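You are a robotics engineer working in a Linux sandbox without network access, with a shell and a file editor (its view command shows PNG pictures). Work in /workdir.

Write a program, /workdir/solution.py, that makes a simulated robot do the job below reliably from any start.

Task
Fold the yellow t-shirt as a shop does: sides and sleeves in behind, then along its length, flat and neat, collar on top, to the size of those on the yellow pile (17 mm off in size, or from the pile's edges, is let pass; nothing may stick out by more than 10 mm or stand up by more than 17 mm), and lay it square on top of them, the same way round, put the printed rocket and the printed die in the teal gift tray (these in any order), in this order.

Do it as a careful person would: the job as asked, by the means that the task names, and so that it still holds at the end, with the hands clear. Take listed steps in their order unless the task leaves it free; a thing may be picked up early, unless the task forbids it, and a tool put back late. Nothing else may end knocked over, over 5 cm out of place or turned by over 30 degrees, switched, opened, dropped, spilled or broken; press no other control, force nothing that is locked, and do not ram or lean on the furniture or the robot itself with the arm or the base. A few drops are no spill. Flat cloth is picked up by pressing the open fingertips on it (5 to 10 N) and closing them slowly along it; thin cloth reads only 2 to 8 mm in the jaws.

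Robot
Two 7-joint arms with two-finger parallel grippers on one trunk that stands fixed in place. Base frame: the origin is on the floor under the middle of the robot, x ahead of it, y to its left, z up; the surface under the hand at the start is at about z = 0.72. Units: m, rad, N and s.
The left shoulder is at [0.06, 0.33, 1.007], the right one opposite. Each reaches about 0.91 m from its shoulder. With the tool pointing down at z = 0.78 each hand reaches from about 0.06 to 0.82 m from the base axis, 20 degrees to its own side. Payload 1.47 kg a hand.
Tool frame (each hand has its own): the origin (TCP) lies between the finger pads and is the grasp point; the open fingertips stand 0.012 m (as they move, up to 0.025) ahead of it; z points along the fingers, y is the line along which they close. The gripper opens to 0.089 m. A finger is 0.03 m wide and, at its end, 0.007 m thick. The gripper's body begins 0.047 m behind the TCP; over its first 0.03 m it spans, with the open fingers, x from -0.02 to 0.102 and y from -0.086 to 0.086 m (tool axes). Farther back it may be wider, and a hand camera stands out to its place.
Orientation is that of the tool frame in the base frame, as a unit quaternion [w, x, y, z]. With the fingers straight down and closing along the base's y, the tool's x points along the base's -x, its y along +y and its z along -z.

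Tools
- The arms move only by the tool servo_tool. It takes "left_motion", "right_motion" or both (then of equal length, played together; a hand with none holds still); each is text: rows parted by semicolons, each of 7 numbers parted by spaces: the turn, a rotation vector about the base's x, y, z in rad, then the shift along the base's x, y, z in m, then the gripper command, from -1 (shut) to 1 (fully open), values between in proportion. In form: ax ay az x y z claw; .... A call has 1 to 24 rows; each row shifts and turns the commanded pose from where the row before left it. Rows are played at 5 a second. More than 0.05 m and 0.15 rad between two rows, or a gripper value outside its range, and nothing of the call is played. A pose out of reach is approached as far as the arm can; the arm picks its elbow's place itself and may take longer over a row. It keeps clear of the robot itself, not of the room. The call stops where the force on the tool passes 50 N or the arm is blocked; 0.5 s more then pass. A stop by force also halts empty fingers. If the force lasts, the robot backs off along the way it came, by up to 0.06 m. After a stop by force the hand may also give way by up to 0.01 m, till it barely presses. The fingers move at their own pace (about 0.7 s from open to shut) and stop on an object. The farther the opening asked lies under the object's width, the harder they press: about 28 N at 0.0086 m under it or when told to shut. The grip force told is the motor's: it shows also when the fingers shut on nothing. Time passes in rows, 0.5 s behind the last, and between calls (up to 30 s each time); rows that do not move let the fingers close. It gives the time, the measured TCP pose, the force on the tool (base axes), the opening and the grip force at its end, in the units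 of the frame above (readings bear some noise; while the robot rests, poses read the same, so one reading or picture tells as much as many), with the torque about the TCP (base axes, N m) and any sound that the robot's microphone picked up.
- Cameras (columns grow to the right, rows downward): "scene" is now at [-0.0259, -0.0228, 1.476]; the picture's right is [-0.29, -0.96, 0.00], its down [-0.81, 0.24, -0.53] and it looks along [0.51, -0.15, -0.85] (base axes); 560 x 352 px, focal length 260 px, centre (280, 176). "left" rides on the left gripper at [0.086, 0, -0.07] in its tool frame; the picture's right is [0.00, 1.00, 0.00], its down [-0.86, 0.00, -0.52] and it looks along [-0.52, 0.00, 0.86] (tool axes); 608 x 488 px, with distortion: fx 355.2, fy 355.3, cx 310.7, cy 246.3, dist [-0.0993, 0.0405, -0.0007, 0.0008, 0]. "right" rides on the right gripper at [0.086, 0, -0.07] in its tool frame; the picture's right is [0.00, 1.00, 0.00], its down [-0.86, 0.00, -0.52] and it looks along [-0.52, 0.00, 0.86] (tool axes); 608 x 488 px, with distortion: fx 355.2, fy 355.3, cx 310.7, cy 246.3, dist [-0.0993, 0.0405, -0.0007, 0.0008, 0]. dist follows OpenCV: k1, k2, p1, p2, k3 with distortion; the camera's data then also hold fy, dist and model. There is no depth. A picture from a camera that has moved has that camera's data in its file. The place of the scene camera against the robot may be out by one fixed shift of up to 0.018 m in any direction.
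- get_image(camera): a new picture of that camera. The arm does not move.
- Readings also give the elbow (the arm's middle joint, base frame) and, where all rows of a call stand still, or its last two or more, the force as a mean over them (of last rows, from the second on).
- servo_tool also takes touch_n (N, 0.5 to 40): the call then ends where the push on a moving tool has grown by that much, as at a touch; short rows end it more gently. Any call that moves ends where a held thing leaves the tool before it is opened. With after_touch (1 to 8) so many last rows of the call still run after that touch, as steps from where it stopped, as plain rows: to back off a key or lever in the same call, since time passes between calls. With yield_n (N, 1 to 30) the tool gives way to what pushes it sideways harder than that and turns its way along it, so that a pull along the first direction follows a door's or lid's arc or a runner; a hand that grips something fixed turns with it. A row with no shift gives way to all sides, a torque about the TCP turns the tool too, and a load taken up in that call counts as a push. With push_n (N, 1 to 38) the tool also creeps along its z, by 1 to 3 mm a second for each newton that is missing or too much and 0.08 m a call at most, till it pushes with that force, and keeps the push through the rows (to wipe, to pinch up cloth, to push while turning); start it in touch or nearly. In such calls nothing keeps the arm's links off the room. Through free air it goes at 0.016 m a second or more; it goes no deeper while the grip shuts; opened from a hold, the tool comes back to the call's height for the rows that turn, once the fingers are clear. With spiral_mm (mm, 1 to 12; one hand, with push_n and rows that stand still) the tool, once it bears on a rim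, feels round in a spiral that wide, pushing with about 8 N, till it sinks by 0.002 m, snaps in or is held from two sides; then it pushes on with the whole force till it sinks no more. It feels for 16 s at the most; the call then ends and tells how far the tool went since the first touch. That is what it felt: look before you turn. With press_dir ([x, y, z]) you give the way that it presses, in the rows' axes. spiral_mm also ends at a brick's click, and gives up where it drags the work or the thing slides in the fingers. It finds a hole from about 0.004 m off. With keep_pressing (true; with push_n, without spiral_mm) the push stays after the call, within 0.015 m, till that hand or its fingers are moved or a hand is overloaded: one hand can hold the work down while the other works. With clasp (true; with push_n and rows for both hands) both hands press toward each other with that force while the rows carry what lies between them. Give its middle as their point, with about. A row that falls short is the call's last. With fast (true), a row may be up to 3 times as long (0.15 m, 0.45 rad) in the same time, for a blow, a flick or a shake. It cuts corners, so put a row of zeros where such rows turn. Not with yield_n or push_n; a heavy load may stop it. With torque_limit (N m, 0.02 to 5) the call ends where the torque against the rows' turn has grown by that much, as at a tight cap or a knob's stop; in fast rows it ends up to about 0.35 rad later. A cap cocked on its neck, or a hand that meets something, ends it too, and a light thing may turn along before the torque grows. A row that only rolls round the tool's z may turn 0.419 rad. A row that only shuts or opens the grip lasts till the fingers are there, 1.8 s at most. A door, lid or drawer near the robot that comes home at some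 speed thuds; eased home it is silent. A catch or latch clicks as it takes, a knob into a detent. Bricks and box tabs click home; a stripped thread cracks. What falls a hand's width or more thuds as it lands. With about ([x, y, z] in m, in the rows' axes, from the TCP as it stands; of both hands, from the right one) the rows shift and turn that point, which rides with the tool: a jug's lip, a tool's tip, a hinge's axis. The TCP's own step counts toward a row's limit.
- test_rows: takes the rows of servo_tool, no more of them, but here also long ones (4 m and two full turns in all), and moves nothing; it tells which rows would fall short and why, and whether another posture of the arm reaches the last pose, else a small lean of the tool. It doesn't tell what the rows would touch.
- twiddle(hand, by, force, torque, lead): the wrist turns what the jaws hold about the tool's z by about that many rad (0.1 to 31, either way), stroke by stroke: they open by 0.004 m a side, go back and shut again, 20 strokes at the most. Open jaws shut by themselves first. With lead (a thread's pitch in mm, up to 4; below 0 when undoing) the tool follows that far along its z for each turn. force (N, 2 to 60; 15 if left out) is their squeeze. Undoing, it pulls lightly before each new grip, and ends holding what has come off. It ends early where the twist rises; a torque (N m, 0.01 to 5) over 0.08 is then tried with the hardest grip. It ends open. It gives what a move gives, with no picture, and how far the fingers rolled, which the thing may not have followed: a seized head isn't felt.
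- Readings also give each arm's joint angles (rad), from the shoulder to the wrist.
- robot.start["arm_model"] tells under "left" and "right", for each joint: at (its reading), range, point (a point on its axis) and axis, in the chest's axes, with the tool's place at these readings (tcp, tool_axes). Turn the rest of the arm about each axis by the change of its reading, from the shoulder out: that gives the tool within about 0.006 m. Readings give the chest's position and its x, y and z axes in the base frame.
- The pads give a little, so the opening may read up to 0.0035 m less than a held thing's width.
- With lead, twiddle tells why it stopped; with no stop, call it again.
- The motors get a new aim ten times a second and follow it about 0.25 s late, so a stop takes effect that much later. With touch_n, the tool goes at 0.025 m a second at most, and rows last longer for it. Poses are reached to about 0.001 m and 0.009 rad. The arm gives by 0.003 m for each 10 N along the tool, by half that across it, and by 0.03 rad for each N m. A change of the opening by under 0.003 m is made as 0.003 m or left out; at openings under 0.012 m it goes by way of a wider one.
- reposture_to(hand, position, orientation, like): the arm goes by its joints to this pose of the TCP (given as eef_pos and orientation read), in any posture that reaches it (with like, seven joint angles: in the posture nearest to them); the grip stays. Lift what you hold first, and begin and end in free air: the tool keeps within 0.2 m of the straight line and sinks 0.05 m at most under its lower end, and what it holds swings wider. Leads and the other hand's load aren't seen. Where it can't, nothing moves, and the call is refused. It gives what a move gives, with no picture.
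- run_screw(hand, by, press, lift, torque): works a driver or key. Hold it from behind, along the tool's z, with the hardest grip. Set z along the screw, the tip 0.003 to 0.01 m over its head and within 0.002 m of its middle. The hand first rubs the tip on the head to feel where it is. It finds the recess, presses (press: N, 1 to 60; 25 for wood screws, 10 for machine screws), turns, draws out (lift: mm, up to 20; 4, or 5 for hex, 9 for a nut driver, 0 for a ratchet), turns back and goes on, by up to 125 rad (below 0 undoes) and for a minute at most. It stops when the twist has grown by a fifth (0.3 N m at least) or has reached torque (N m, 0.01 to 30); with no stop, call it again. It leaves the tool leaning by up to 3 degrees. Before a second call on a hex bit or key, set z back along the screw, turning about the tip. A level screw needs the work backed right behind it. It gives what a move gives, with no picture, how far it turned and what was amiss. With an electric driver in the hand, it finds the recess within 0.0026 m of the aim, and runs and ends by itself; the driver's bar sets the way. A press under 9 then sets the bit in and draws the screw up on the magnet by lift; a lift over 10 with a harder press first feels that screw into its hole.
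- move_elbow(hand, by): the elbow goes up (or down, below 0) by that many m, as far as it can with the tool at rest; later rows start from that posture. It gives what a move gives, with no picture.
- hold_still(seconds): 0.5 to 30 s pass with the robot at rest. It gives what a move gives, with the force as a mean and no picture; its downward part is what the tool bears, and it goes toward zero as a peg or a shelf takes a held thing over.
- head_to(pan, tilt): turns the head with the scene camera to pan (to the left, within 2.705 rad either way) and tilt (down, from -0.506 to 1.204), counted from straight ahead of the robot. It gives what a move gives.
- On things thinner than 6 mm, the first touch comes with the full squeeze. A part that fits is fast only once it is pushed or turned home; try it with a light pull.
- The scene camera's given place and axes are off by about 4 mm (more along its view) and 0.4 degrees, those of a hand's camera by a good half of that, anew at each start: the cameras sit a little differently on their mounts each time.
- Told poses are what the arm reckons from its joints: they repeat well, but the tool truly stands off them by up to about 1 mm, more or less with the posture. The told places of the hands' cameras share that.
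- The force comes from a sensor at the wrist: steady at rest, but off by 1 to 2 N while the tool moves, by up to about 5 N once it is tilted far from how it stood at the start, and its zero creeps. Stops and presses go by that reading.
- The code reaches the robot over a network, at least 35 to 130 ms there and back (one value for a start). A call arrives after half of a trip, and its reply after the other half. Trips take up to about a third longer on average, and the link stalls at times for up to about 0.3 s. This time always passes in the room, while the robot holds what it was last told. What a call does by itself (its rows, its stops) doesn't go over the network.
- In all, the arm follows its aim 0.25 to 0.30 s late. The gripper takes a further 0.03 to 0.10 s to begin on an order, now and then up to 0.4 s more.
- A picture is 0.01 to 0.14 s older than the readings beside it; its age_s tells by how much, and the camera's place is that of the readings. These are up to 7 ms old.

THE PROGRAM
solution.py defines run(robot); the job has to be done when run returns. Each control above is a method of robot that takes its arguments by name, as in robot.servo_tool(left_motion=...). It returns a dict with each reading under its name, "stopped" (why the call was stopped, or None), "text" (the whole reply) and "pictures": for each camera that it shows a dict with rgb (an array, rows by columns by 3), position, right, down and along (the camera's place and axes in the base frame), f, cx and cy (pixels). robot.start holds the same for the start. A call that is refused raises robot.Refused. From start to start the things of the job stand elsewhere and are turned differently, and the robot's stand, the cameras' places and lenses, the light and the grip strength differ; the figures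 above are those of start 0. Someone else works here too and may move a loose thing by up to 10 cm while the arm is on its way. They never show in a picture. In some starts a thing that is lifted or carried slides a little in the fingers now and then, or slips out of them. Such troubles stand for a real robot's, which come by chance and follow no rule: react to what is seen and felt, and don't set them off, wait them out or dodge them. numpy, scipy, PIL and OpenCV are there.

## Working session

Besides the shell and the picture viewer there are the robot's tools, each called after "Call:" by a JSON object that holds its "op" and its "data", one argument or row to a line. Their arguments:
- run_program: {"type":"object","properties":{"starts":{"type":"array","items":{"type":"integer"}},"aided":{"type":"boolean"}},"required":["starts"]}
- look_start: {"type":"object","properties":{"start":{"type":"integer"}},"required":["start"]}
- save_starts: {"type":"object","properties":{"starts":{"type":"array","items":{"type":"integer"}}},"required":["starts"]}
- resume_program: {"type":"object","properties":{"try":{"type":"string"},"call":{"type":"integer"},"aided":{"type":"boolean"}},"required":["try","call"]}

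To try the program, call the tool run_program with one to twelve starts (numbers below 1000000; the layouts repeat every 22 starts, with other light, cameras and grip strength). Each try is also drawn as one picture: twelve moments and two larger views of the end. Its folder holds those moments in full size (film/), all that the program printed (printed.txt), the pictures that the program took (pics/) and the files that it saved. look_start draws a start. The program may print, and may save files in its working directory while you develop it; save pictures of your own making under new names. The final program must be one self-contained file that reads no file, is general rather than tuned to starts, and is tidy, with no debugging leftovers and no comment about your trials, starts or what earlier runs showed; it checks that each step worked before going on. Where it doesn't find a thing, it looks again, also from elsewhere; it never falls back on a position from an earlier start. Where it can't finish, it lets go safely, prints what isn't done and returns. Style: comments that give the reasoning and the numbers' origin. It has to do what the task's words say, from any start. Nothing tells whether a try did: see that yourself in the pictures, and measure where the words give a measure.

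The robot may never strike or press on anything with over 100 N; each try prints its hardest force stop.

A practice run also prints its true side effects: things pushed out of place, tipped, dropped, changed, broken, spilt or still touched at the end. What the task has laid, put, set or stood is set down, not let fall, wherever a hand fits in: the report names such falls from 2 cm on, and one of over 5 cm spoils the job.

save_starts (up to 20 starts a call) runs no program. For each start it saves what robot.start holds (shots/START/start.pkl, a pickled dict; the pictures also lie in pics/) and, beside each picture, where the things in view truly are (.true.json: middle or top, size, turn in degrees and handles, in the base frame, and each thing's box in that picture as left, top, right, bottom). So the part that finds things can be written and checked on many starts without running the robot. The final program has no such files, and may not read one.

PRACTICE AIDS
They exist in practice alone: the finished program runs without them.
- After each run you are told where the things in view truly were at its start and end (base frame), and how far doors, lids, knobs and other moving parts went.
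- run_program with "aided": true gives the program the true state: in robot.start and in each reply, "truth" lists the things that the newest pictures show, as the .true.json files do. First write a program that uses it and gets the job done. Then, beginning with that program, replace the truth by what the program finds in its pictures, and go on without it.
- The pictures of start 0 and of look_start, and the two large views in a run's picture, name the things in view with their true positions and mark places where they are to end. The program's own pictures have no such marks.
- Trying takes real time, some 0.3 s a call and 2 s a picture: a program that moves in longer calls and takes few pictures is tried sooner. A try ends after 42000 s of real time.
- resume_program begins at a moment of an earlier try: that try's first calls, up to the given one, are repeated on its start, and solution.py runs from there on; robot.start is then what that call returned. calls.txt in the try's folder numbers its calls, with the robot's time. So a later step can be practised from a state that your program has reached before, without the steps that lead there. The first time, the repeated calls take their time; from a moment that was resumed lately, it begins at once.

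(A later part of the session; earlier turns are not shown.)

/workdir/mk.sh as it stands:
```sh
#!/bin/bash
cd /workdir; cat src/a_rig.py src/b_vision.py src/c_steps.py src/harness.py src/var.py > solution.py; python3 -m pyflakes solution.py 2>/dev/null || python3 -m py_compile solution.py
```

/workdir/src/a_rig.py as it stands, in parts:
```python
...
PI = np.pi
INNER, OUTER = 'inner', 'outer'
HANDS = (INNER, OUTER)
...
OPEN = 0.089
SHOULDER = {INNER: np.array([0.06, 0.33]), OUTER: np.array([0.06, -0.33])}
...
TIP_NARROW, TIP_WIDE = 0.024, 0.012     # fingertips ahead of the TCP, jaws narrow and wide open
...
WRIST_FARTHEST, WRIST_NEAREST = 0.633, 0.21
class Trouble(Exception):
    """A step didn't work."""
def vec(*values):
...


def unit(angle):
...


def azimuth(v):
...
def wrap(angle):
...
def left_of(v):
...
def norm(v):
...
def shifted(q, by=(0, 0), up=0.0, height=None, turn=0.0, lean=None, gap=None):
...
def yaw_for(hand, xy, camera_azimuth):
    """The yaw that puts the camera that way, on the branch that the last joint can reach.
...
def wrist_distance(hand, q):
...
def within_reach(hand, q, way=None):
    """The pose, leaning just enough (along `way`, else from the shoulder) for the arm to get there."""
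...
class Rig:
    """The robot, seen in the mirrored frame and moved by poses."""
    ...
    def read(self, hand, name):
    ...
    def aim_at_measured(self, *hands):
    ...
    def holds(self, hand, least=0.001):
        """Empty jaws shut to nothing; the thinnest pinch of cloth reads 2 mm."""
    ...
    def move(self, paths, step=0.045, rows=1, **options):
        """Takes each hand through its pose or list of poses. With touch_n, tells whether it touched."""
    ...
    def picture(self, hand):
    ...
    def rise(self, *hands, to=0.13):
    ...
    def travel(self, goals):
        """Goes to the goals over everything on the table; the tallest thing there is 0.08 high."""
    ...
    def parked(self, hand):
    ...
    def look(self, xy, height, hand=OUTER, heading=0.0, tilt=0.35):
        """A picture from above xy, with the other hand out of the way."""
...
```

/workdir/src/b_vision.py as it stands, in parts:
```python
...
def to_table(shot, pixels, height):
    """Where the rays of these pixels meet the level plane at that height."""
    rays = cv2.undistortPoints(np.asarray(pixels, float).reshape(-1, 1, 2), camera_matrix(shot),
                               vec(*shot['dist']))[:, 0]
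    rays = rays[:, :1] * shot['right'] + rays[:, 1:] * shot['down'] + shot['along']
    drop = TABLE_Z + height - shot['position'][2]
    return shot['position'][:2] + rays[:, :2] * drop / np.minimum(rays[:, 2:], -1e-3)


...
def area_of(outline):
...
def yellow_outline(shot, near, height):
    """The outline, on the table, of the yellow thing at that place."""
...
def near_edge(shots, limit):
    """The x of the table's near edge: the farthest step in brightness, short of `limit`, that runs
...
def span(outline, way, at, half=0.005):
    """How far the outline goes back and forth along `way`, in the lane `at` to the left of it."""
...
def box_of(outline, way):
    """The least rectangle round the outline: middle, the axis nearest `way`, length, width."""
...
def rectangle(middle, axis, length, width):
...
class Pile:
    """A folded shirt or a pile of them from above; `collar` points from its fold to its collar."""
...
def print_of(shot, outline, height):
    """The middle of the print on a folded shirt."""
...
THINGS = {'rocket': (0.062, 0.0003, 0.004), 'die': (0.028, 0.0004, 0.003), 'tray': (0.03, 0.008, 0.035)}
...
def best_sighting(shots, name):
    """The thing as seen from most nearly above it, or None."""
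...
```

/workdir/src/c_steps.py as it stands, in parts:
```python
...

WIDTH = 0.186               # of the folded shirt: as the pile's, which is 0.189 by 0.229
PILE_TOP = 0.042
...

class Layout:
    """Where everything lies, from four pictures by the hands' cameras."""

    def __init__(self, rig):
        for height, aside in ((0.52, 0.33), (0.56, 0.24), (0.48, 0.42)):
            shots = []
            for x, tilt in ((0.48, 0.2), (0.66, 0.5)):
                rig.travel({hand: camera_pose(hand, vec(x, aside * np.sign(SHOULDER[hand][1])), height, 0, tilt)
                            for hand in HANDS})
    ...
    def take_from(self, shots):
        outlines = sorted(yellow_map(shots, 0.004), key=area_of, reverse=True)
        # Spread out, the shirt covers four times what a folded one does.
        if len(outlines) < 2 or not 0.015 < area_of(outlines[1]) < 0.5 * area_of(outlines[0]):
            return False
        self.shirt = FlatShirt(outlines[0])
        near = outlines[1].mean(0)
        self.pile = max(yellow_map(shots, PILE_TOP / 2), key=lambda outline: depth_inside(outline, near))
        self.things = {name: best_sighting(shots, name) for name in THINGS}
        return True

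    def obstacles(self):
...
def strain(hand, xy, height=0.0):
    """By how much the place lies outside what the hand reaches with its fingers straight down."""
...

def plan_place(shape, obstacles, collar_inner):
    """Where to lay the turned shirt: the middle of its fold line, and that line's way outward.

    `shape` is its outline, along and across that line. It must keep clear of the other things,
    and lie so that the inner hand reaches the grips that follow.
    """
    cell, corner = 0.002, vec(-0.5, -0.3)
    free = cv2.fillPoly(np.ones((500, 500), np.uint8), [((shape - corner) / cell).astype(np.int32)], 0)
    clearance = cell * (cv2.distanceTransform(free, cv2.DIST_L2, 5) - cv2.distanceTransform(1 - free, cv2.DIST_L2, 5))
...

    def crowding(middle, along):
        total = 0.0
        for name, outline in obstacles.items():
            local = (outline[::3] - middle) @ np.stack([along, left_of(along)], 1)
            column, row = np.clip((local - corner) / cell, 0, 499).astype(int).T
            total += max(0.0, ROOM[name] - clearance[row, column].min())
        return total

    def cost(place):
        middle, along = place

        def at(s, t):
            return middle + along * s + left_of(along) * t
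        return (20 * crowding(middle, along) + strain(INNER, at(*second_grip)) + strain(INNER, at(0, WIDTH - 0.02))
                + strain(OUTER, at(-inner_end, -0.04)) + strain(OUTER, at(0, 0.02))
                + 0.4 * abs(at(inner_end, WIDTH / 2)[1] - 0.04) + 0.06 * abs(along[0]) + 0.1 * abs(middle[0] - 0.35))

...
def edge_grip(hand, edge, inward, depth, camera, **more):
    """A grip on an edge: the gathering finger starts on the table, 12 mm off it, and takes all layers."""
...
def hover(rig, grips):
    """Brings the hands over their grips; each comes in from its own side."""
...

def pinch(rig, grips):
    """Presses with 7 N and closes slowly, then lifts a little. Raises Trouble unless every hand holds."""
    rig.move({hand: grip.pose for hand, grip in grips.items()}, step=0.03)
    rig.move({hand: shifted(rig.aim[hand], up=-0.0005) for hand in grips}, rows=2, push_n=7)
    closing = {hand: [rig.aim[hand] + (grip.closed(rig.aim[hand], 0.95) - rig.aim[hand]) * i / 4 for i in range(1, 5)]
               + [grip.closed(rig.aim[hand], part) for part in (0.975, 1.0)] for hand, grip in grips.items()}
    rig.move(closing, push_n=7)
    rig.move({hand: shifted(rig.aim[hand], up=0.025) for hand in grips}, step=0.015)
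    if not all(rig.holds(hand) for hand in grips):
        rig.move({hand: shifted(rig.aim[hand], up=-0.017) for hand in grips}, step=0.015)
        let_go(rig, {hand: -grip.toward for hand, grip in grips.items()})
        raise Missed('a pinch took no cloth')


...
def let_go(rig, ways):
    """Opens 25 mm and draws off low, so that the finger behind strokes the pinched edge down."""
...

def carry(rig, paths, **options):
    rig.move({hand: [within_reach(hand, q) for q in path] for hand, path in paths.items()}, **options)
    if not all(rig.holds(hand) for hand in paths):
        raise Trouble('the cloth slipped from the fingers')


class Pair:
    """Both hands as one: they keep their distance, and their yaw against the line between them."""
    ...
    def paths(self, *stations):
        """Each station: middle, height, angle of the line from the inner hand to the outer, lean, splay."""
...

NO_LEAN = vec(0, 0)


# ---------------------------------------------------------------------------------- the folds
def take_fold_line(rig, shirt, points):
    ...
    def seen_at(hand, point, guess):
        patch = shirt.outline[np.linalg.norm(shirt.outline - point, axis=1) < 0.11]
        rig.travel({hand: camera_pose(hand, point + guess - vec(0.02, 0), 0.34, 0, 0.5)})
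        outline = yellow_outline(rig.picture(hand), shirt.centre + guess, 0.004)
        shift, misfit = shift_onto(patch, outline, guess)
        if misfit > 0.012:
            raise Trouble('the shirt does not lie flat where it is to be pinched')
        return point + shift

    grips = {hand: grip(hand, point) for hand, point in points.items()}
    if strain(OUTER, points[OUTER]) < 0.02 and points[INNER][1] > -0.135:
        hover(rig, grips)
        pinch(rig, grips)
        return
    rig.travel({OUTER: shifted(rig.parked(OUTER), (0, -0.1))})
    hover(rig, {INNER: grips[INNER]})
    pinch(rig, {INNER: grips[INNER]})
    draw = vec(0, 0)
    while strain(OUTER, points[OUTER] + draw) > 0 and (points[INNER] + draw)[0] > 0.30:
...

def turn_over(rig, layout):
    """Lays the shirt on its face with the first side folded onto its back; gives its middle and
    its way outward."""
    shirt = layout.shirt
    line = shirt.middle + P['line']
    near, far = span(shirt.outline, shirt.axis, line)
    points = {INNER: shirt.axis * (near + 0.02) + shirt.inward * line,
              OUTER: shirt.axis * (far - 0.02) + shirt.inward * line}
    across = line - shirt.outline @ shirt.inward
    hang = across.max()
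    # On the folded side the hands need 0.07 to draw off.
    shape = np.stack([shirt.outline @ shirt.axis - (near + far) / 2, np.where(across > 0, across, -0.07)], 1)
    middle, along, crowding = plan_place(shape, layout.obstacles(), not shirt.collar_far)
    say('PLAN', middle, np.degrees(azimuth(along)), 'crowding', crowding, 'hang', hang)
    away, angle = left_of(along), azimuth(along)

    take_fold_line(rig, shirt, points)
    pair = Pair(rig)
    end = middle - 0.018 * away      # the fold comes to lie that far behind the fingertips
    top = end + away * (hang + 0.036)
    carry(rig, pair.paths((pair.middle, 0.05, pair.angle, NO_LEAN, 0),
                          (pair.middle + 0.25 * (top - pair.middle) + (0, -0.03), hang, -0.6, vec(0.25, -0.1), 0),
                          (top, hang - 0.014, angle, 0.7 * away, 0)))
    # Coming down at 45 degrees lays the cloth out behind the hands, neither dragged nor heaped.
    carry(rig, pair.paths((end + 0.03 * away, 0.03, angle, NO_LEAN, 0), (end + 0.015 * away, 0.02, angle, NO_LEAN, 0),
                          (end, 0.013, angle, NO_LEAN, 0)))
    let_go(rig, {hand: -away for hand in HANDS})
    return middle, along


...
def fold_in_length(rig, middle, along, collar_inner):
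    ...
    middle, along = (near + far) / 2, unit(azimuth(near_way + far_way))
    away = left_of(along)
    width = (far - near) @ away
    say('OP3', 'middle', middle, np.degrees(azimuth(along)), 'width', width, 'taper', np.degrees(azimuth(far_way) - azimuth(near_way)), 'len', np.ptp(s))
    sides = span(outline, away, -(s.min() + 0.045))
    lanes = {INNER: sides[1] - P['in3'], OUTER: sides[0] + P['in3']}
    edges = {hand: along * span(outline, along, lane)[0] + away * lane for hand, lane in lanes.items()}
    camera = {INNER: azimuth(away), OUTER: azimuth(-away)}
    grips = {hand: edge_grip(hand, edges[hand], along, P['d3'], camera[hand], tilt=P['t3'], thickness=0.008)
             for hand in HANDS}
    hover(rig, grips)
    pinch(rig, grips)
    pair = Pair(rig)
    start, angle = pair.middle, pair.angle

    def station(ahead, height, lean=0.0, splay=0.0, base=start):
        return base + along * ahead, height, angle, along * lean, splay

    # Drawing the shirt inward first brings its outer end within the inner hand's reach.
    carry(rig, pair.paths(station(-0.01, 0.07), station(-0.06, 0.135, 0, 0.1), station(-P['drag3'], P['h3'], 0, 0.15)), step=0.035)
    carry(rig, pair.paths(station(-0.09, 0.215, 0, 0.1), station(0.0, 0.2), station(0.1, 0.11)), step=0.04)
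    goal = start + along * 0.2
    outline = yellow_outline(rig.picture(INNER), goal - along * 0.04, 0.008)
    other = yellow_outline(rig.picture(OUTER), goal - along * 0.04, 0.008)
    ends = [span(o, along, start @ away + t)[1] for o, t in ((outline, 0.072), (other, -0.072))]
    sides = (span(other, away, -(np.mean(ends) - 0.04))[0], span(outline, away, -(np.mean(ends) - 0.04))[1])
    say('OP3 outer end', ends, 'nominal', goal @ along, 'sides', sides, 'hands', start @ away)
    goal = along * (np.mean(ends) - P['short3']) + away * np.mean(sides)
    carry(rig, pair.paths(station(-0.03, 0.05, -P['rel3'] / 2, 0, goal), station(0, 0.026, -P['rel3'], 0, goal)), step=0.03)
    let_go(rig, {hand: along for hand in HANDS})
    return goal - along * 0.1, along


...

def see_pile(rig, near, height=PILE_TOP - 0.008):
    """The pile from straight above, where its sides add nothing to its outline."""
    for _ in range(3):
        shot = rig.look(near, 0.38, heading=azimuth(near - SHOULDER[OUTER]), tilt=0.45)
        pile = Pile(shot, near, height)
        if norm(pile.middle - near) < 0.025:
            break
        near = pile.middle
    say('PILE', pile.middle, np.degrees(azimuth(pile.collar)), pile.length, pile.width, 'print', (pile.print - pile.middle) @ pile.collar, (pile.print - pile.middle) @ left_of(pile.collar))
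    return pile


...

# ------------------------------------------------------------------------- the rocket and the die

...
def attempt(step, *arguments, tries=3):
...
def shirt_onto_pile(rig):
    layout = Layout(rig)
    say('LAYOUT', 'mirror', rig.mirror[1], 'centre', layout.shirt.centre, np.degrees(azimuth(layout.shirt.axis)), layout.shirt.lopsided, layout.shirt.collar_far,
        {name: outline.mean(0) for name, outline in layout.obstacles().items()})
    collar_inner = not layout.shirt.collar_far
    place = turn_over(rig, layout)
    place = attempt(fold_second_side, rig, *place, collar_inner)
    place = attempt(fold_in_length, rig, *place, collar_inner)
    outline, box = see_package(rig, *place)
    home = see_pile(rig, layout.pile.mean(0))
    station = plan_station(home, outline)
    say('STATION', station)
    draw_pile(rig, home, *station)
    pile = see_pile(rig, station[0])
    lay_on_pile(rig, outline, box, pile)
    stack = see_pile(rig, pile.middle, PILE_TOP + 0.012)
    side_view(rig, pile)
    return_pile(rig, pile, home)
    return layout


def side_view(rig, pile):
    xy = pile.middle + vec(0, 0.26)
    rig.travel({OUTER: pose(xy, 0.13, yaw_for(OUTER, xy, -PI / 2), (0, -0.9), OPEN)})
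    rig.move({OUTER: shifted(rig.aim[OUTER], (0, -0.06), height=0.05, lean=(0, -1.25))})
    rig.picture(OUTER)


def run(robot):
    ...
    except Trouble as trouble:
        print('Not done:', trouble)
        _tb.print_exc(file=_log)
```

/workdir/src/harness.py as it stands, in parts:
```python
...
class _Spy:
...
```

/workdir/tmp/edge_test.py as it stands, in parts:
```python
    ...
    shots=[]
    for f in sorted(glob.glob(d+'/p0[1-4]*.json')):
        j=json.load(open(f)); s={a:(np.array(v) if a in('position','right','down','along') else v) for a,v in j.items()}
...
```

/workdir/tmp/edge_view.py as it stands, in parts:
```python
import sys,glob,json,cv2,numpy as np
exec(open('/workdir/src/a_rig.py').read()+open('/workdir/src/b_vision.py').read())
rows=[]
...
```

View /workdir/tmp/a.png

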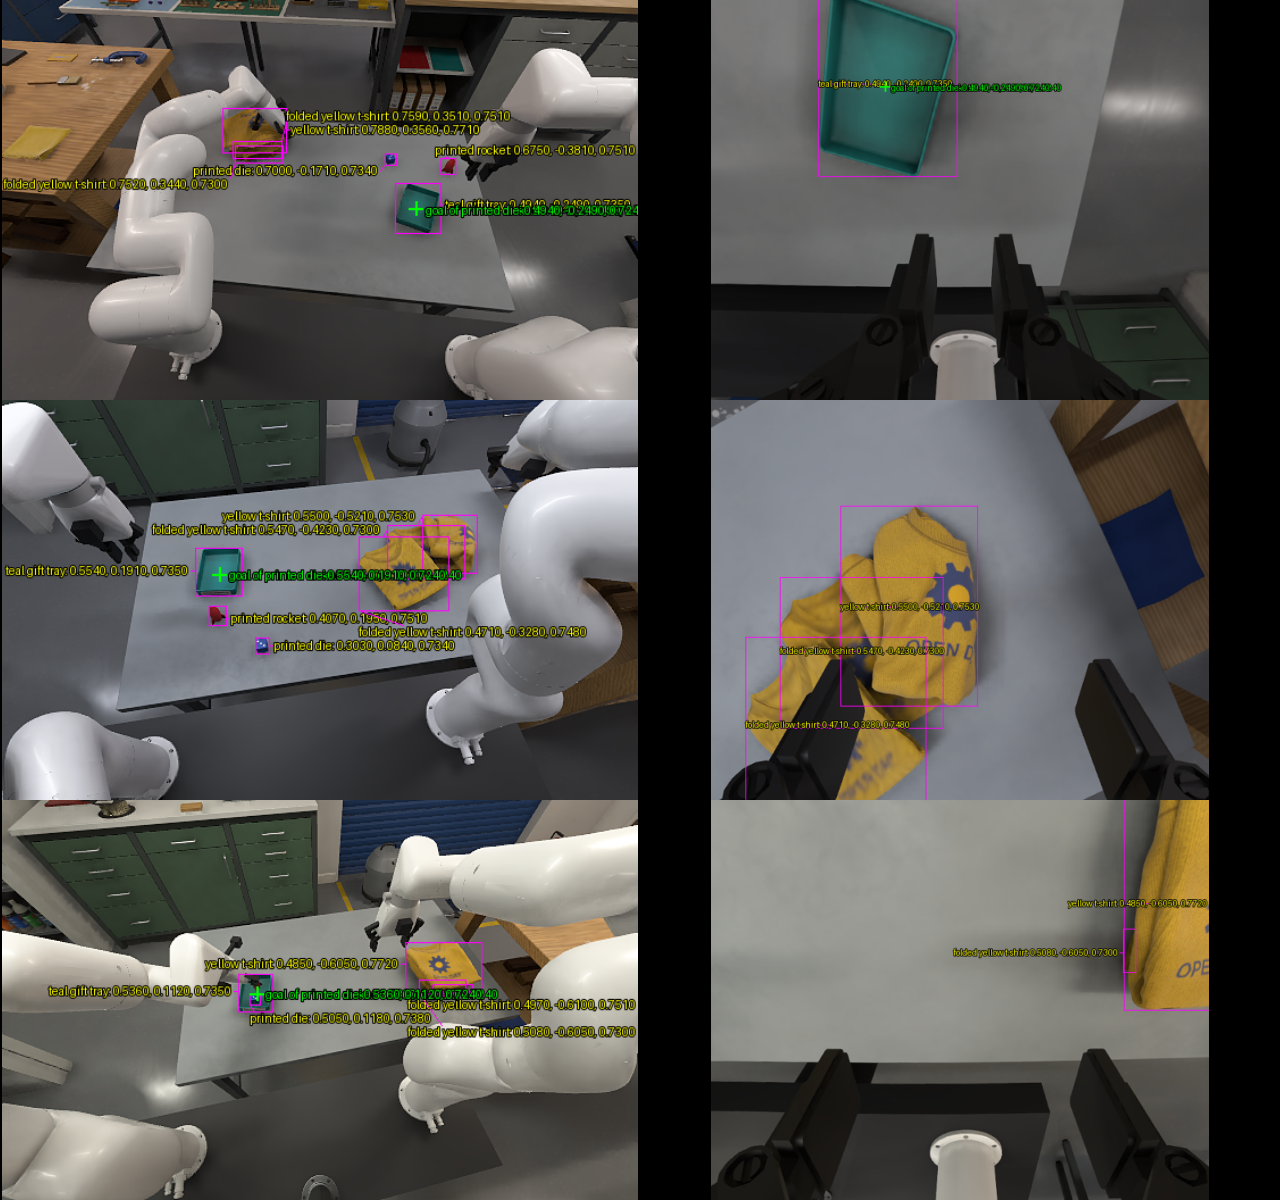

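```bash
cd /workdir && python3 - <<'E'
c=open('src/c_steps.py').read()
def rep(old,new,cnt=1):
    global c
    assert old in c, old
    c=c.replace(old,new,cnt)
def between(a,b,new):
    global c
    i=c.index(a); j=c.index(b,i)
    c=c[:i]+new+c[j:]

between("WIDTH = 0.186","class Layout:",'''WIDTH = 0.177               # between the side folds; their curl adds 8 mm, and the pile is 0.189 by 0.229
PILE_TOP = 0.042
ROOM = {'pile': 0.025, 'die': 0.035, 'tray': 0.035, 'rocket': 0.06}     # kept free round the cloth
P = dict(line=0.107, d2=0.022, t2=0.1, rel2=0.3, d3=0.028, d3n=0.04, t3=0.2, drag3=0.14, h3=0.17, rel3=0.3, short3=0.009, short3n=0.015,
         d4=0.035, t4=0.3, rel4=0.3, short4=0.016, land4=0.012, in3=0.018, in4=0.017, splay4=0.15, slips=(60, 68, 76, 84), one=0)


''')
rep('''        self.things = {name: best_sighting(shots, name) for name in THINGS}
        return True''','''        self.things = {name: best_sighting(shots, name) for name in THINGS}
        self.edge = near_edge(shots, self.shirt.outline[:, 0].min())
        return True''')
rep("def plan_place(shape, obstacles, collar_inner):","def plan_place(shape, obstacles, edge, collar_inner):")
rep('''        return (20 * crowding(middle, along) + strain(INNER''','''        overhang = max(0.0, edge + 0.035 - at(inner_end, 0)[0], edge + 0.035 - at(-inner_end, 0)[0])
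        return (20 * (crowding(middle, along) + overhang) + strain(INNER''')
rep("plan_place(shape, layout.obstacles(), not shirt.collar_far)","plan_place(shape, layout.obstacles(), layout.edge, not shirt.collar_far)")
rep("def pinch(rig, grips):","def pinch(rig, grips, least=0.001):")
rep("if not all(rig.holds(hand) for hand in grips):\n        rig.move({hand: shifted(rig.aim[hand], up=-0.017)","if not all(rig.holds(hand, least) for hand in grips):\n        rig.move({hand: shifted(rig.aim[hand], up=-0.017)")

between("    grips = {hand: grip(hand, point) for hand, point in points.items()}\n    if strain","def turn_over",'''    near = {INNER: grip(INNER, points[INNER])}
    rig.travel({OUTER: shifted(rig.parked(OUTER), (0, -0.1))})
    hover(rig, near)
    pinch(rig, near)
    draw = vec(0, 0)
    while strain(OUTER, points[OUTER] + draw) > 0.01 and (points[INNER] + draw)[0] > 0.30:
        draw -= 0.005 * shirt.axis
    # The wrist leans to its own side, out from under the other forearm.
    lean = vec(0, -np.clip((-0.04 - points[INNER][1]) * 4, 0, 0.6))
    carry(rig, {INNER: [shifted(rig.aim[INNER], draw, height=0.02, lean=lean)]}, step=0.025)
    far = {OUTER: grip(OUTER, seen_at(OUTER, points[OUTER], draw))}
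    hover(rig, far)
    pinch(rig, far)


''')

# op3
between("    grips = {hand: edge_grip(hand, edges[hand], along, P['d3']","    # Drawing the shirt inward first",'''    # At the shoulders the turned-in flaps end 15 mm short of the edge, so the pinch goes deeper there.
    depth, short = (P['d3n'], P['short3n']) if collar_inner else (P['d3'], P['short3'])
    grips = {hand: edge_grip(hand, edges[hand], along, depth, camera[hand], tilt=P['t3'], thickness=0.008,
                             lean=away * SPLAY * (-1 if hand == INNER else 1)) for hand in HANDS}
    hover(rig, grips)
    pinch(rig, grips)
    pair = Pair(rig)
    start, angle = pair.middle, pair.angle

    def station(ahead, height, lean=0.0, splay=SPLAY, base=start):
        return base + along * ahead, height, angle, along * lean, splay

''')
rep("station(-0.06, 0.135, 0, 0.1), station(-P['drag3'], P['h3'], 0, 0.15))","station(-0.06, 0.135), station(-P['drag3'], P['h3'], 0, 0.15))")
rep("station(-0.09, 0.215, 0, 0.1), station(0.0, 0.2)","station(-0.09, 0.215), station(0.0, 0.2)")
rep("(np.mean(ends) - P['short3'])","(np.mean(ends) - short)")
rep("station(-0.03, 0.05, -P['rel3'] / 2, 0, goal), station(0, 0.026, -P['rel3'], 0, goal)","station(-0.03, 0.05, -P['rel3'] / 2, base=goal), station(0, 0.026, -P['rel3'], base=goal)")
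rep("NO_LEAN = vec(0, 0)\n","NO_LEAN = vec(0, 0)\nSPLAY = 0.1                 # hands only a folded shirt's width apart lean out, or the wrists would meet\n")

between("def see_pile(rig, near","# ------------------------------------------------------------------------- the rocket",'''def see_pile(rig, near, collar=None, height=PILE_TOP - 0.008):
    """The pile from straight above, where its sides add nothing to its outline."""
    for _ in range(3):
        shot = rig.look(near, 0.38, heading=azimuth(near - SHOULDER[OUTER]), tilt=0.45)
        outline = yellow_outline(shot, near, height)
        middle = box_of(outline, unit(0))[0]
        if norm(middle - near) < 0.03:
            break
        near = middle
    # The neck leaves the collar's end bare, so the print lies toward the fold.
    pile = Pile(*box_of(outline, middle - print_of(shot, outline, height) if collar is None else collar))
    say('PILE', pile.middle, np.degrees(azimuth(pile.collar)), pile.length, pile.width)
    return pile


def see_package(rig, middle, way):
    """The folded shirt on the table: its outline, and its box, whose axis lies nearest to `way`."""
    outline = yellow_outline(rig.look(middle + vec(0.01, 0), 0.36, heading=azimuth(middle - SHOULDER[OUTER]), tilt=0.4), middle, 0.015)
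    box = box_of(outline, way)
    say('PACKAGE', box[0], np.degrees(azimuth(box[1])), box[2:], 'fill', area_of(outline) / box[2] / box[3])
    return outline, box


def gap_to_box(points, middle, axis, length, width):
    """How far the nearest of the points is outside the rectangle; below 0 inside."""
    gaps = abs((points - middle) @ np.stack([axis, left_of(axis)], 1)) - (length / 2, width / 2)
    return float((np.linalg.norm(np.maximum(gaps, 0), axis=1) + np.minimum(gaps.max(1), 0)).min())


def misfit(hand, q):
    """By how much the pose is too far for the arm, and by how much too near."""
    distance = wrist_distance(hand, q)
    return max(0.0, distance - WRIST_FARTHEST), max(0.0, WRIST_NEAREST + 0.015 - distance)


def laying(pile, length):
    """The hands' way over the pile, from where the fold comes down to where the collar is let go."""
    angle = azimuth(left_of(pile.collar) * -np.sign(pile.collar[0]))
    hang = length - P['d4'] + 0.008
    end = pile.middle + pile.collar * (length / 2 - P['short4'])
    top = pile.middle - pile.collar * (length / 2 - P['land4'])
    return [(xy, PILE_TOP + height, angle, -pile.collar * lean, P['splay4']) for xy, height, lean in (
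        (top, hang + 0.03, 0), (top, hang - 0.006, 0), (top + pile.collar * 0.07, hang - 0.055, 0),
        (end - pile.collar * 0.04, 0.058, P['rel4'] / 2), (end, 0.02, P['rel4']))]


def stations_for(pile, length):
    """Places for the pile where both hands can lay the shirt on it, each with its cost, the best first."""
    facing = np.sign(pile.collar[0])
    found = []
    for angle in np.radians(np.arange(-10, 26, 7)):
        for x in np.arange(0.40, 0.53, 0.02):
            for y in np.arange(-0.48, -0.27, 0.015):
                place = Pile(vec(x, y), unit(angle) * facing)
                cost = 0.04 * abs(wrap(azimuth(place.collar) - azimuth(pile.collar))) + 0.03 * norm(place.middle - pile.middle)
                way = laying(place, length)
                for (middle, height, line, lean, splay), weight in ((way[0], 0.4), (way[-1], 1.0)):
                    for hand, sign in ((INNER, -1), (OUTER, 1)):
                        q = pose(middle + sign * 0.075 * unit(line), height, 0, lean - sign * splay * unit(line))
                        cost += weight * sum(misfit(hand, q))
                found.append((cost, place))
    return sorted(found, key=lambda pair: pair[0])


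def towing(hitch, heading, goal, slip, pull):
    """Places and headings of the fold's middle that turn the folded shirt like a trailer.

    A 0.18 by 0.22 plate that is pulled sideways at one end turns about a point 0.17 from that end
    (its centre of percussion). The pull is `slip` off its heading; a straight one smooths it at the end.
    """
    step = (heading - goal) / 8
    path = []
    for _ in range(8):
        hitch = hitch + unit(heading - step / 2 - slip) * 0.17 * step / np.sin(slip)
        heading -= step
        path.append((hitch, heading))
    return path + [(hitch + unit(goal) * pull, goal)]


def plan_swing(box, pile, obstacles):
    """How to tow the folded shirt so that its open end faces the robot, and where the pile then goes."""
    middle, to_fold, length, width = box
    stations = stations_for(pile, length)
    behind = length / 2 - 0.02
    plans = []
    for slip in np.radians(P['slips']):
        for goal in np.radians((0, 12, 24)):
            for pull in np.arange(0.03, 0.17, 0.02):
                path = towing(middle + to_fold * behind, azimuth(to_fold), goal, slip, pull)
                boxes = [(hitch - unit(heading) * behind, unit(heading), length, width) for hitch, heading in path]
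                crowding = sum(max(0.0, ROOM[name] - 0.015 - min(gap_to_box(outline[::3], *box) for box in boxes))
                               for name, outline in obstacles.items())
                end, ahead = boxes[-1][:2]
                cost = 20 * crowding + 0.02 * (slip + goal + pull) + strain(OUTER, path[-1][0])
                for hand, side in ((INNER, 1), (OUTER, -1)):
                    corner = end - ahead * (length / 2 - 0.01) + left_of(ahead) * 0.075 * side
                    cost += 2 * sum(misfit(hand, pose(corner, 0.01, 0, ahead * P['t4'] - left_of(ahead) * side * P['splay4'])))
                # The fingers need 0.03 more before the open end.
                taken = rectangle(end - ahead * 0.015, ahead, length + 0.03, width)
                for extra, station in stations:
                    if gap_to_box(taken, station.middle, station.collar, pile.length, pile.width) > 0.035:
                        plans.append((cost + extra, path, station, (np.degrees(slip), np.degrees(goal), pull, crowding, cost, extra)))
                        break
    if not plans:
        raise Trouble('there is no room for the pile beside the folded shirt')
    best = min(plans, key=lambda plan: plan[0])
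    say('SWING', np.array(best[3]), 'hitch', best[1][-1][0], 'STATION', best[2].middle, np.degrees(azimuth(best[2].collar)))
    return best[1:3]


def swing_round(rig, outline, box, path):
    """Tows the folded shirt by the middle of its fold; gives where it then lies, and the way of its fold."""
    middle, to_fold, length, _ = box
    lane = middle @ left_of(to_fold)
    edge = to_fold * span(outline, to_fold, lane)[1] + left_of(to_fold) * lane
    grip = {OUTER: edge_grip(OUTER, edge, -to_fold, 0.03, azimuth(to_fold) - PI / 2, tilt=0.3, thickness=0.018)}
    hover(rig, grip)
    pinch(rig, grip, 0.004)
    q = rig.aim[OUTER]
    carry(rig, {OUTER: [pose(hitch, 0.016, q[3] + heading - azimuth(to_fold), -0.15 * unit(heading))
                        for hitch, heading in path]}, step=0.02)
    hitch, heading = path[-1]
    let_go(rig, {OUTER: unit(heading)})
    return hitch - unit(heading) * (length / 2 - 0.02), unit(heading)


class Push:
    """Pushing the pile at its foot with both open fingers, on one of its four sides (0: behind the
    fold, counted to the left). It goes `distance` and turns by `turn` on the way."""

    def __init__(self, pile, side, distance, turn):
        self.pile, self.side, self.distance, self.turn = pile, side, distance, turn
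        self.heading = azimuth(pile.collar) + side * PI / 2
        self.half = (pile.width if side % 2 else pile.length) / 2 + 0.005       # the outline is of its rounded top

    def pile_at(self, part):
        return Pile(self.pile.middle + unit(self.heading + self.turn * part / 2) * self.distance * part,
                    unit(azimuth(self.pile.collar) + self.turn * part), self.pile.length, self.pile.width)

    def pose(self, part, back=0.0):
        middle = self.heading + self.turn / 2
        # The camera looks ahead, unless that would put it under the forearm.
        camera = middle + PI * (np.cos(middle - azimuth(self.pile.middle - SHOULDER[OUTER]) - 0.45) < -0.5)
        way = unit(self.heading + self.turn * part)
        # 15 mm is half a finger's width. Leading with the tips, they push the lowest shirt, which is
        # 21 mm thick, and the hand stays over the shirt on top.
        q = within_reach(OUTER, pose(self.pile_at(part).middle - way * (self.half + 0.014 + back),
                                     0.012 - (TIP_NARROW - TIP_WIDE),
                                     yaw_for(OUTER, self.pile.middle, camera) + self.turn * (part - 0.5), way * 0.15, OPEN), way)
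        return shifted(q, q[4:6] * (TIP_NARROW - TIP_WIDE))

    def cost(self, obstacles):
        total = 0.02 + 0.05 * self.distance + 0.2 * max(0.0, abs(self.turn) - 0.05 - 4 * self.distance)
        for q in (self.pose(0, 0.025), self.pose(1)):
            # Fingers that trail their tips push the upper shirt first.
            total += 20 * sum(misfit(OUTER, q)[:1]) + 0.3 * max(0.0, 0.15 - q[4:6] @ unit(self.heading)) + 0.1 * max(0.0, norm(q[4:6]) - 0.15)
            total += 20 * max(0.0, 0.008 - gap_to_box(obstacles, q[:2], unit(self.heading), 0.03, 0.11))
        gap = min(gap_to_box(obstacles, pile.middle, pile.collar, pile.length, pile.width)
                  for pile in map(self.pile_at, (0.25, 0.5, 0.75, 1)))
        return total + 20 * max(0.0, 0.02 - gap)


def plan_pushes(pile, goal, obstacles, bounds):
    """Up to three pushes, sideways, lengthwise and sideways, that take the pile to the goal."""
    turn = wrap(azimuth(goal.collar) - azimuth(pile.collar))
    plans = []
    for fixed, value in [(2, 0.0)] + [(0, first) for first in np.arange(-15, 16) * 0.02]:
        lengths = vec(1, 1, 1)
        for _ in range(6):      # each push takes the share of the turn that its length is of the whole way
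            shares = (abs(lengths) + 1e-6) / (abs(lengths) + 1e-6).sum()
            angles = azimuth(pile.collar) + turn * (np.cumsum(shares) - shares / 2) + (PI / 2, 0, PI / 2)
            lengths = np.linalg.solve([np.cos(angles), np.sin(angles), np.eye(3)[fixed]], [*(goal.middle - pile.middle), value])
        pushes, at, cost = [], pile, 0.0
        for length, share, side in zip(lengths, shares, (1, 0, 1)):
            push = Push(at, side + 2 * (length < 0), abs(length), turn * share)
            at = push.pile_at(1)
            if push.distance > 0.003:
                pushes.append(push)
                cost += push.cost(obstacles) + 20 * np.maximum(bounds - at.middle, 0).sum()
        plans.append((cost, pushes))
    cost, pushes = min(plans, key=lambda plan: plan[0])
    say('PUSHES', round(cost, 3), [(p.side, round(p.distance, 3), round(np.degrees(p.turn))) for p in pushes])
    return pushes


def slide_pile(rig, pile, goal, obstacles, bounds, tolerance, height):
    """Pushes the pile to the goal, looking after each push; gives where it then stands."""
    slack = np.zeros(4)     # for each side, by how much the last push there fell short
    for _ in range(8):
        if norm(goal.middle - pile.middle) < tolerance and abs(wrap(azimuth(goal.collar) - azimuth(pile.collar))) < 9 * tolerance:
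            break
        pushes = plan_pushes(pile, goal, obstacles, bounds)
        if not pushes:
            break
        push = pushes[0]
        start = push.pose(0, 0.025)
        rig.travel({OUTER: start})
        rig.move({OUTER: start}, step=0.03)
        rig.move({OUTER: [push.pose(0, 0.008)] + [push.pose(i / 4, -slack[push.side]) for i in range(5)]
                  + [push.pose(1, 0.015)]}, step=0.02)
        rig.rise(OUTER, to=0.15)
        expected = push.pile_at(1)
        seen = see_pile(rig, expected.middle, expected.collar, height)
        slack[push.side] += np.clip((expected.middle - seen.middle) @ unit(push.heading + push.turn), -0.012, 0.012)
        say('   off', seen.middle - expected.middle, np.degrees(wrap(azimuth(seen.collar) - azimuth(expected.collar))))
        pile = Pile(seen.middle, seen.collar, pile.length, pile.width)
    return pile


def lay_on_pile(rig, outline, box, pile):
    """Lifts the folded shirt by the corners of its open end, where the pinches lock every layer, and
    lays it on the pile, fold first. Going toward the pile's collar brings the shirt's collar on top."""
    _, ahead, length, _ = box
    left = left_of(ahead)
    sides = span(outline, left, -((outline @ ahead).min() + 0.05))
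    lanes = {INNER: sides[1] - P['in4'], OUTER: sides[0] + P['in4']}
    # Both cameras face outward: facing inward, the inner one would end under its forearm.
    grips = {hand: edge_grip(hand, ahead * span(outline, ahead, lane)[0] + left * lane, ahead, P['d4'], azimuth(-left),
                             tilt=P['t4'], thickness=0.014, lean=left * P['splay4'] * (-1 if hand == INNER else 1))
             for hand, lane in lanes.items()}
    hover(rig, grips)
    pinch(rig, grips, 0.003)
    pair = Pair(rig)
    way = laying(pile, length)
    top, clear, angle, _, splay = way[0]
    lifted = pair.middle + ahead * 0.11
    carry(rig, pair.paths((pair.middle + ahead * 0.02, 0.09, pair.angle, ahead * 0.2, splay),
                          (lifted, clear - 0.04, pair.angle, NO_LEAN, splay),
                          (lifted + 0.2 * (top - lifted), clear, pair.angle, NO_LEAN, splay), way[0]), step=0.03, aside=unit(angle))
    rig.picture(OUTER)
    rig.head()
    carry(rig, pair.paths(*way[1:]), step=0.025, aside=unit(angle))
    rig.picture(OUTER)
    let_go(rig, {hand: pile.collar for hand in HANDS})


''')
rep('''def carry(rig, paths, **options):
    rig.move({hand: [within_reach(hand, q) for q in path] for hand, path in paths.items()}, **options)''','''def carry(rig, paths, aside=None, **options):
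    """Moves the hands with their cloth. Given `aside`, the inner hand gains reach by leaning that way only."""
    rig.move({hand: [within_reach(hand, q, aside if hand == INNER else None) for q in path]
              for hand, path in paths.items()}, **options)''')
between("    outline, box = see_package(rig, *place)","def side_view",'''    return onto_pile(rig, layout, *place)


def onto_pile(rig, layout, middle, along):
    outline, box = see_package(rig, middle, -along)
    home = see_pile(rig, layout.pile.mean(0))
    path, station = plan_swing(box, home, layout.obstacles())
    outline, box = see_package(rig, *attempt(swing_round, rig, outline, box, path))
    things = [outline for name, outline in layout.obstacles().items() if name != 'pile']
    bounds = vec(layout.edge + 0.07, min(home.middle[1], -0.6) - 0.01)
    pile = slide_pile(rig, home, station, np.concatenate([outline, *things]), bounds, 0.015, PILE_TOP - 0.008)
    attempt(lay_on_pile, rig, outline, box, pile)
    see_pile(rig, pile.middle, pile.collar, PILE_TOP + 0.012)
    side_view(rig, pile)
    slide_pile(rig, pile, home, np.concatenate([vec(0, 1)[None], *things]), bounds, 0.005, PILE_TOP + 0.012)
    return layout


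''')
rep('''    xy = pile.middle + vec(0, 0.26)
    rig.travel({OUTER: pose(xy, 0.13, yaw_for(OUTER, xy, -PI / 2), (0, -0.9), OPEN)})
    rig.move({OUTER: shifted(rig.aim[OUTER], (0, -0.06), height=0.05, lean=(0, -1.25))})
    rig.picture(OUTER)''','''    xy = pile.middle + vec(0.02, 0.16)
    rig.travel({OUTER: pose(xy, 0.13, yaw_for(OUTER, xy, -PI / 2), (0, -0.6), OPEN)})
    rig.picture(OUTER)''')
open('src/c_steps.py','w').write(c)
E
cat > src/dry.py <<'E'

# ---- dry run: all motions higher, synthetic outlines; from op3's result on
_tcp = tcp_of; _meas = Rig.measured; LIFT = [0.0]
def tcp_of(q): return _tcp(q) + vec(0, 0, LIFT[0])
def _m(self, hand, gap=0.0):
    q = _meas(self, hand, gap); q[2] -= LIFT[0]; return q
Rig.measured = _m
_move = Rig.move
def _dry_move(self, paths, step=0.045, rows=1, **o):
    if 'touch_n' in o: return True
    return _move(self, paths, 0.045, 1)
Rig.move = _dry_move
Rig.holds = lambda self, hand, least=0: True
S = {}
_see_pile = see_pile
def see_pile(rig, near, collar=None, height=0):
    if collar is None: return S['home']
    rig.look(near, 0.38, heading=azimuth(near - SHOULDER[OUTER]), tilt=0.45)
    return Pile(near, collar, S['home'].length, S['home'].width)
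def see_package(rig, middle, way):
    rig.look(middle + vec(0.01, 0), 0.36, heading=azimuth(middle - SHOULDER[OUTER]), tilt=0.4)
    say('PACKAGE', middle, np.degrees(azimuth(way)))
    p = rectangle(middle, way, 0.222, 0.186)
    return np.concatenate([np.linspace(a, b, 6, endpoint=False) for a, b in zip(p, np.roll(p, -1, 0))]), (middle, way, 0.222, 0.186)
def run(robot):
    rig = Rig(_Spy(robot))
    try:
        layout = Layout(rig); shirt = layout.shirt
        S['home'] = _see_pile(rig, layout.pile.mean(0))
        line = shirt.middle + P['line']; near, far = span(shirt.outline, shirt.axis, line)
        across = line - shirt.outline @ shirt.inward
        shape = np.stack([shirt.outline @ shirt.axis - (near + far) / 2, np.where(across > 0, across, -0.07)], 1)
        middle, along, crowding = plan_place(shape, layout.obstacles(), layout.edge, not shirt.collar_far)
        say('PLAN', middle, np.degrees(azimuth(along)), 'crowding', crowding, 'edge', layout.edge)
        rig.travel({h: rig.parked(h) for h in HANDS})
        LIFT[0] = 0.05; rig.aim_at_measured(*HANDS)
        Rig.picture = lambda self, hand: None; Rig.head = lambda self: None
        onto_pile(rig, layout, middle - along * 0.105 + left_of(along) * 0.09, along)
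        print('dry ok')
    except Trouble as trouble:
        print('Not done:', trouble); _tb.print_exc(file=_log)
E
cat > tmp/plan_test.py <<'E'
"""offline: plan op1 place, swing, station, pushes for stored survey pictures; draws a map"""
import sys,glob,json,cv2,numpy as np,time,pickle,os
exec(''.join(open('/workdir/src/'+f).read() for f in ('a_rig.py','b_vision.py','c_steps.py')))
np.set_printoptions(precision=3,suppress=True,linewidth=170)
def say(*a): print('   ',*a)
def load(f):
    j=json.load(open(f)); m=vec(1,j['mirror'],1); s={a:(np.array(v) if a in('position','right','down','along') else v) for a,v in j.items()}
    s['rgb']=cv2.imread(f[:-5]+'.png')[:,:,::-1]; return s
seen={}
for d in sorted(glob.glob('/workdir/runs/0[01][0-9]_*')):
    if len(glob.glob(d+'/p0[1-4]*.json'))==4 and int(d.split('/')[-1][:3])>=9: seen[int(d.split('start')[-1])%22]=d
tiles=[]
for lay,d in sorted(seen.items()):
    if len(sys.argv)>1 and str(lay) not in sys.argv[1].split(','): continue
    shots=[load(f) for f in sorted(glob.glob(d+'/p0[1-4]*.json'))]
    L=Layout.__new__(Layout); L.take_from(shots); m=1
    if L.pile.mean(0)[1]>0:
        m=-1
        for s in shots: s.update({n:s[n]*(1,-1,1) for n in ('position','right','down','along')})
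        L.take_from(shots)
    shirt=L.shirt; t0=time.time()
    line = shirt.middle + P['line']; near, far = span(shirt.outline, shirt.axis, line); across = line - shirt.outline @ shirt.inward
    shape = np.stack([shirt.outline @ shirt.axis - (near + far) / 2, np.where(across > 0, across, -0.07)], 1)
    middle, along, crowding = plan_place(shape, L.obstacles(), L.edge, not shirt.collar_far)
    t=[t for s in shots for t in s['truth'] or [] if 'folded' in t['name']]
    if t:
        t=max(t,key=lambda t:t['centre'][2]); c=unit(np.radians(t['yaw']+90))*(1,m); home=Pile(vec(*t['centre'][:2])*(1,m),c*np.sign(c[0])*(1 if shirt.collar_far else -1),0.218,0.179)
    else:
        b=box_of(L.pile,unit(0 if shirt.collar_far else PI)); home=Pile(b[0],b[1],0.218,0.179)
    print(lay,'F' if shirt.collar_far else 'N','place',middle,round(np.degrees(azimuth(along))),'crowd',round(crowding,3),'home',home.middle,round(np.degrees(azimuth(home.collar))))
    box=(middle - along * 0.105 + left_of(along) * 0.09,-along,0.222,0.186)
    path,station=plan_swing(box,home,L.obstacles())
    hitch,h=path[-1]; pk=rectangle(hitch-unit(h)*0.091,unit(h),0.222,0.186)
    things=[o for n,o in L.obstacles().items() if n!='pile']; bounds=vec(L.edge+0.07,min(home.middle[1],-0.6)-0.01)
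    st=Pile(station.middle,station.collar,0.218,0.179)
    p1=plan_pushes(home,st,np.concatenate([pk,*things]),bounds); p2=plan_pushes(st,home,np.concatenate(things),bounds)
    print('    leans',[[round(float(q[4:6]@unit(p.heading)),2) for q in (p.pose(0,0.025),p.pose(1))] for p in p1+p2],'t',round(time.time()-t0,1))
    im=np.full((260,400,3),255,np.uint8)
    def px(p): p=np.atleast_2d(p); return np.stack([(0.3-p[:,1])/0.003,(0.95-p[:,0])/0.003],1).astype(np.int32)
    def poly(p,c): cv2.polylines(im,[px(p)],True,c,1)
    for o in things: poly(o,(0,0,255))
    poly(rectangle(*box),(200,200,200))
    for hh,a in path[:-1:2]: poly(rectangle(hh-unit(a)*0.091,unit(a),0.222,0.186),(230,230,200))
    poly(pk,(0,160,255)); poly(rectangle(home.middle,home.collar,.218,.179),(0,0,0)); poly(rectangle(st.middle,st.collar,.218,.179),(0,150,0))
    for ps,c in ((p1,(255,0,0)),(p2,(255,0,255))):
        for p in ps: cv2.arrowedLine(im,tuple(px(p.pose(0,0.025)[:2])[0].tolist()),tuple(px(p.pose(1)[:2])[0].tolist()),c,1)
    poly(np.array([[L.edge,0.3],[L.edge,-0.9]]),(100,100,100)); cv2.putText(im,str(lay),(3,15),0,0.5,(0,0,0)); tiles.append(im)
while len(tiles)%4: tiles.append(np.zeros_like(tiles[0]))
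cv2.imwrite('/workdir/tmp/a.png',np.vstack([np.hstack(tiles[i:i+4]) for i in range(0,len(tiles),4)]))
E
python3 tmp/plan_test.py
```

```text
0 F place [ 0.36  -0.228] -85 crowd 0.0 home [ 0.5   -0.616] 1
    SWING [84.    12.     0.11   0.     0.036  0.02 ] hitch [ 0.736 -0.117] STATION [ 0.4  -0.36] 18.0
    PUSHES 0.057 [(np.int64(2), np.float64(0.049), 3), (np.int64(1), np.float64(0.263), 14)]
    PUSHES 0.057 [(np.int64(3), np.float64(0.263), -14), (np.int64(0), np.float64(0.049), -3)]
    leans [[0.15, 0.15], [0.15, 0.15], [0.15, 0.15], [0.15, 0.15]] t 0.9
2 N place [ 0.33  -0.196] -75 crowd 0.0 home [ 0.712 -0.476] 152
    SWING [68.     0.     0.03   0.     0.024  0.047] hitch [ 0.677 -0.061] STATION [ 0.42 -0.33] -155.0
    PUSHES 0.357 [(np.int64(0), np.float64(0.263), 37), (np.int64(3), np.float64(0.108), 16)]
    PUSHES 0.091 [(np.int64(1), np.float64(0.18), -20), (np.int64(2), np.float64(0.222), -25), (np.int64(3), np.float64(0.065), -7)]
    leans [[-0.49, 0.12], [0.15, 0.14], [0.15, 0.14], [0.15, 0.14], [0.15, 0.15]] t 0.6
3 N place [ 0.345 -0.212] -75 crowd 0.0 home [ 0.729 -0.581] -175
    SWING [68.     0.     0.03   0.     0.024  0.026] hitch [ 0.692 -0.077] STATION [ 0.42  -0.345] -155.0
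    PUSHES 0.706 [(np.int64(3), np.float64(0.26), 9), (np.int64(0), np.float64(0.254), 9), (np.int64(3), np.float64(0.064), 2)]
    PUSHES 0.087 [(np.int64(1), np.float64(0.28), -11), (np.int64(2), np.float64(0.219), -9), (np.int64(1), np.float64(0.008), 0)]
    leans [[-0.55, 0.15], [-0.29, 0.15], [0.15, 0.15], [0.15, 0.15], [0.15, 0.15], [0.15, 0.15]] t 0.6
4 N place [ 0.33  -0.316] -75 crowd 0.0 home [ 0.598 -0.702] 169
    SWING [68.     0.     0.11   0.     0.03   0.037] hitch [ 0.757 -0.181] STATION [ 0.4  -0.36] -155.0
    PUSHES 0.194 [(np.int64(3), np.float64(0.3), 19), (np.int64(0), np.float64(0.176), 11), (np.int64(3), np.float64(0.091), 6)]
    PUSHES 0.068 [(np.int64(1), np.float64(0.336), -26), (np.int64(2), np.float64(0.129), -10)]
    leans [[-0.07, 0.14], [0.03, 0.15], [0.15, 0.15], [0.15, 0.13], [0.15, 0.15]] t 1.1
7 F place [ 0.36  -0.276] -85 crowd 0.0 home [ 0.646 -0.651] -21
    SWING [84.     0.     0.13   0.006  0.152  0.048] hitch [ 0.766 -0.223] STATION [ 0.4   -0.375] 25.000000000000004
    PUSHES 0.308 [(np.int64(1), np.float64(0.22), 18), (np.int64(2), np.float64(0.261), 21), (np.int64(1), np.float64(0.098), 8)]
    PUSHES 0.069 [(np.int64(3), np.float64(0.244), -26), (np.int64(0), np.float64(0.198), -21)]
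    leans [[0.11, 0.14], [-0.37, 0.14], [0.15, 0.15], [0.15, 0.14], [0.15, 0.14]] t 0.7
9 N place [ 0.33  -0.332] -75 crowd 0.0 home [ 0.668 -0.681] -167
    SWING [76.    12.     0.13   0.     0.033  0.026] hitch [ 0.736 -0.169] STATION [ 0.4   -0.375] -155.0
    PUSHES 0.406 [(np.int64(3), np.float64(0.26), 6), (np.int64(0), np.float64(0.158), 3), (np.int64(3), np.float64(0.122), 3)]
    PUSHES 0.086 [(np.int64(1), np.float64(0.3), -7), (np.int64(2), np.float64(0.147), -3), (np.int64(1), np.float64(0.071), -2)]
    leans [[-0.55, 0.15], [0.09, 0.15], [0.15, 0.15], [0.15, 0.15], [0.15, 0.15], [0.15, 0.15]] t 1.3
11 F place [ 0.36  -0.244] -80 crowd 0.0 home [ 0.63  -0.609] -28
    SWING [84.     0.     0.13   0.01   0.233  0.042] hitch [ 0.762 -0.182] STATION [ 0.4  -0.36] 18.0
    PUSHES 0.26 [(np.int64(1), np.float64(0.08), 8), (np.int64(2), np.float64(0.239), 24), (np.int64(1), np.float64(0.144), 14)]
    PUSHES 0.098 [(np.int64(3), np.float64(0.191), -22), (np.int64(0), np.float64(0.215), -24)]
    leans [[0.15, 0.15], [-0.35, 0.14], [0.15, 0.15], [0.15, 0.14], [0.05, 0.14]] t 1.2
14 F place [ 0.39 -0.18] -85 crowd 0.0 home [ 0.571 -0.585] -5
    SWING [76.     0.     0.03   0.     0.027  0.025] hitch [ 0.72 -0.1 ] STATION [ 0.4  -0.36] 18.0
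    PUSHES 0.064 [(np.int64(1), np.float64(0.264), 14), (np.int64(2), np.float64(0.167), 9)]
    PUSHES 0.06 [(np.int64(3), np.float64(0.226), -15), (np.int64(0), np.float64(0.129), -9)]
    leans [[0.15, 0.15], [0.15, 0.15], [0.15, 0.14], [0.15, 0.15]] t 0.5
16 N place [ 0.345 -0.204] -80 crowd 0.0 home [ 0.632 -0.563] -159
    SWING [68.     0.     0.03   0.     0.024  0.012] hitch [ 0.697 -0.082] STATION [ 0.42  -0.345] -155.0
    PUSHES 0.14 [(np.int64(3), np.float64(0.14), 1), (np.int64(0), np.float64(0.11), 1), (np.int64(3), np.float64(0.143), 1)]
    PUSHES 0.059 [(np.int64(1), np.float64(0.28), -3), (np.int64(2), np.float64(0.107), -1)]
    leans [[-0.05, 0.15], [0.15, 0.15], [0.15, 0.15], [0.15, 0.15], [0.15, 0.15]] t 0.9
17 N place [ 0.345 -0.324] -75 crowd 0.0 home [ 0.567 -0.68 ] 177
    SWING [84.    12.     0.15   0.     0.037  0.031] hitch [ 0.752 -0.187] STATION [ 0.4  -0.36] -155.0
    PUSHES 0.109 [(np.int64(3), np.float64(0.18), 11), (np.int64(0), np.float64(0.104), 6), (np.int64(3), np.float64(0.17), 10)]
    PUSHES 0.064 [(np.int64(1), np.float64(0.33), -22), (np.int64(2), np.float64(0.088), -6)]
    leans [[0.07, 0.15], [0.15, 0.15], [0.15, 0.15], [0.15, 0.14], [0.15, 0.15]] t 1.2
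18 F place [ 0.405 -0.204] -75 crowd 0.0 home [ 0.474 -0.545] 0
    SWING [84.     0.     0.07   0.     0.033  0.019] hitch [ 0.743 -0.133] STATION [ 0.4  -0.36] 18.0
    PUSHES 0.053 [(np.int64(2), np.float64(0.039), 3), (np.int64(1), np.float64(0.189), 15)]
    PUSHES 0.053 [(np.int64(3), np.float64(0.189), -15), (np.int64(0), np.float64(0.039), -3)]
    leans [[0.15, 0.15], [0.15, 0.14], [0.15, 0.14], [0.15, 0.15]] t 0.9
19 F place [ 0.375 -0.188] -85 crowd 0.0 home [ 0.638 -0.674] 4
    SWING [76.     0.     0.03   0.     0.027  0.021] hitch [ 0.705 -0.108] STATION [ 0.4  -0.36] 18.0
    PUSHES 0.292 [(np.int64(1), np.float64(0.3), 8), (np.int64(2), np.float64(0.183), 5), (np.int64(1), np.float64(0.064), 2)]
    PUSHES 0.086 [(np.int64(3), np.float64(0.3), -8), (np.int64(0), np.float64(0.164), -4), (np.int64(3), np.float64(0.044), -1)]
    leans [[-0.29, 0.15], [0.07, 0.15], [0.15, 0.15], [0.15, 0.15], [0.15, 0.15], [0.15, 0.15]] t 0.9
```

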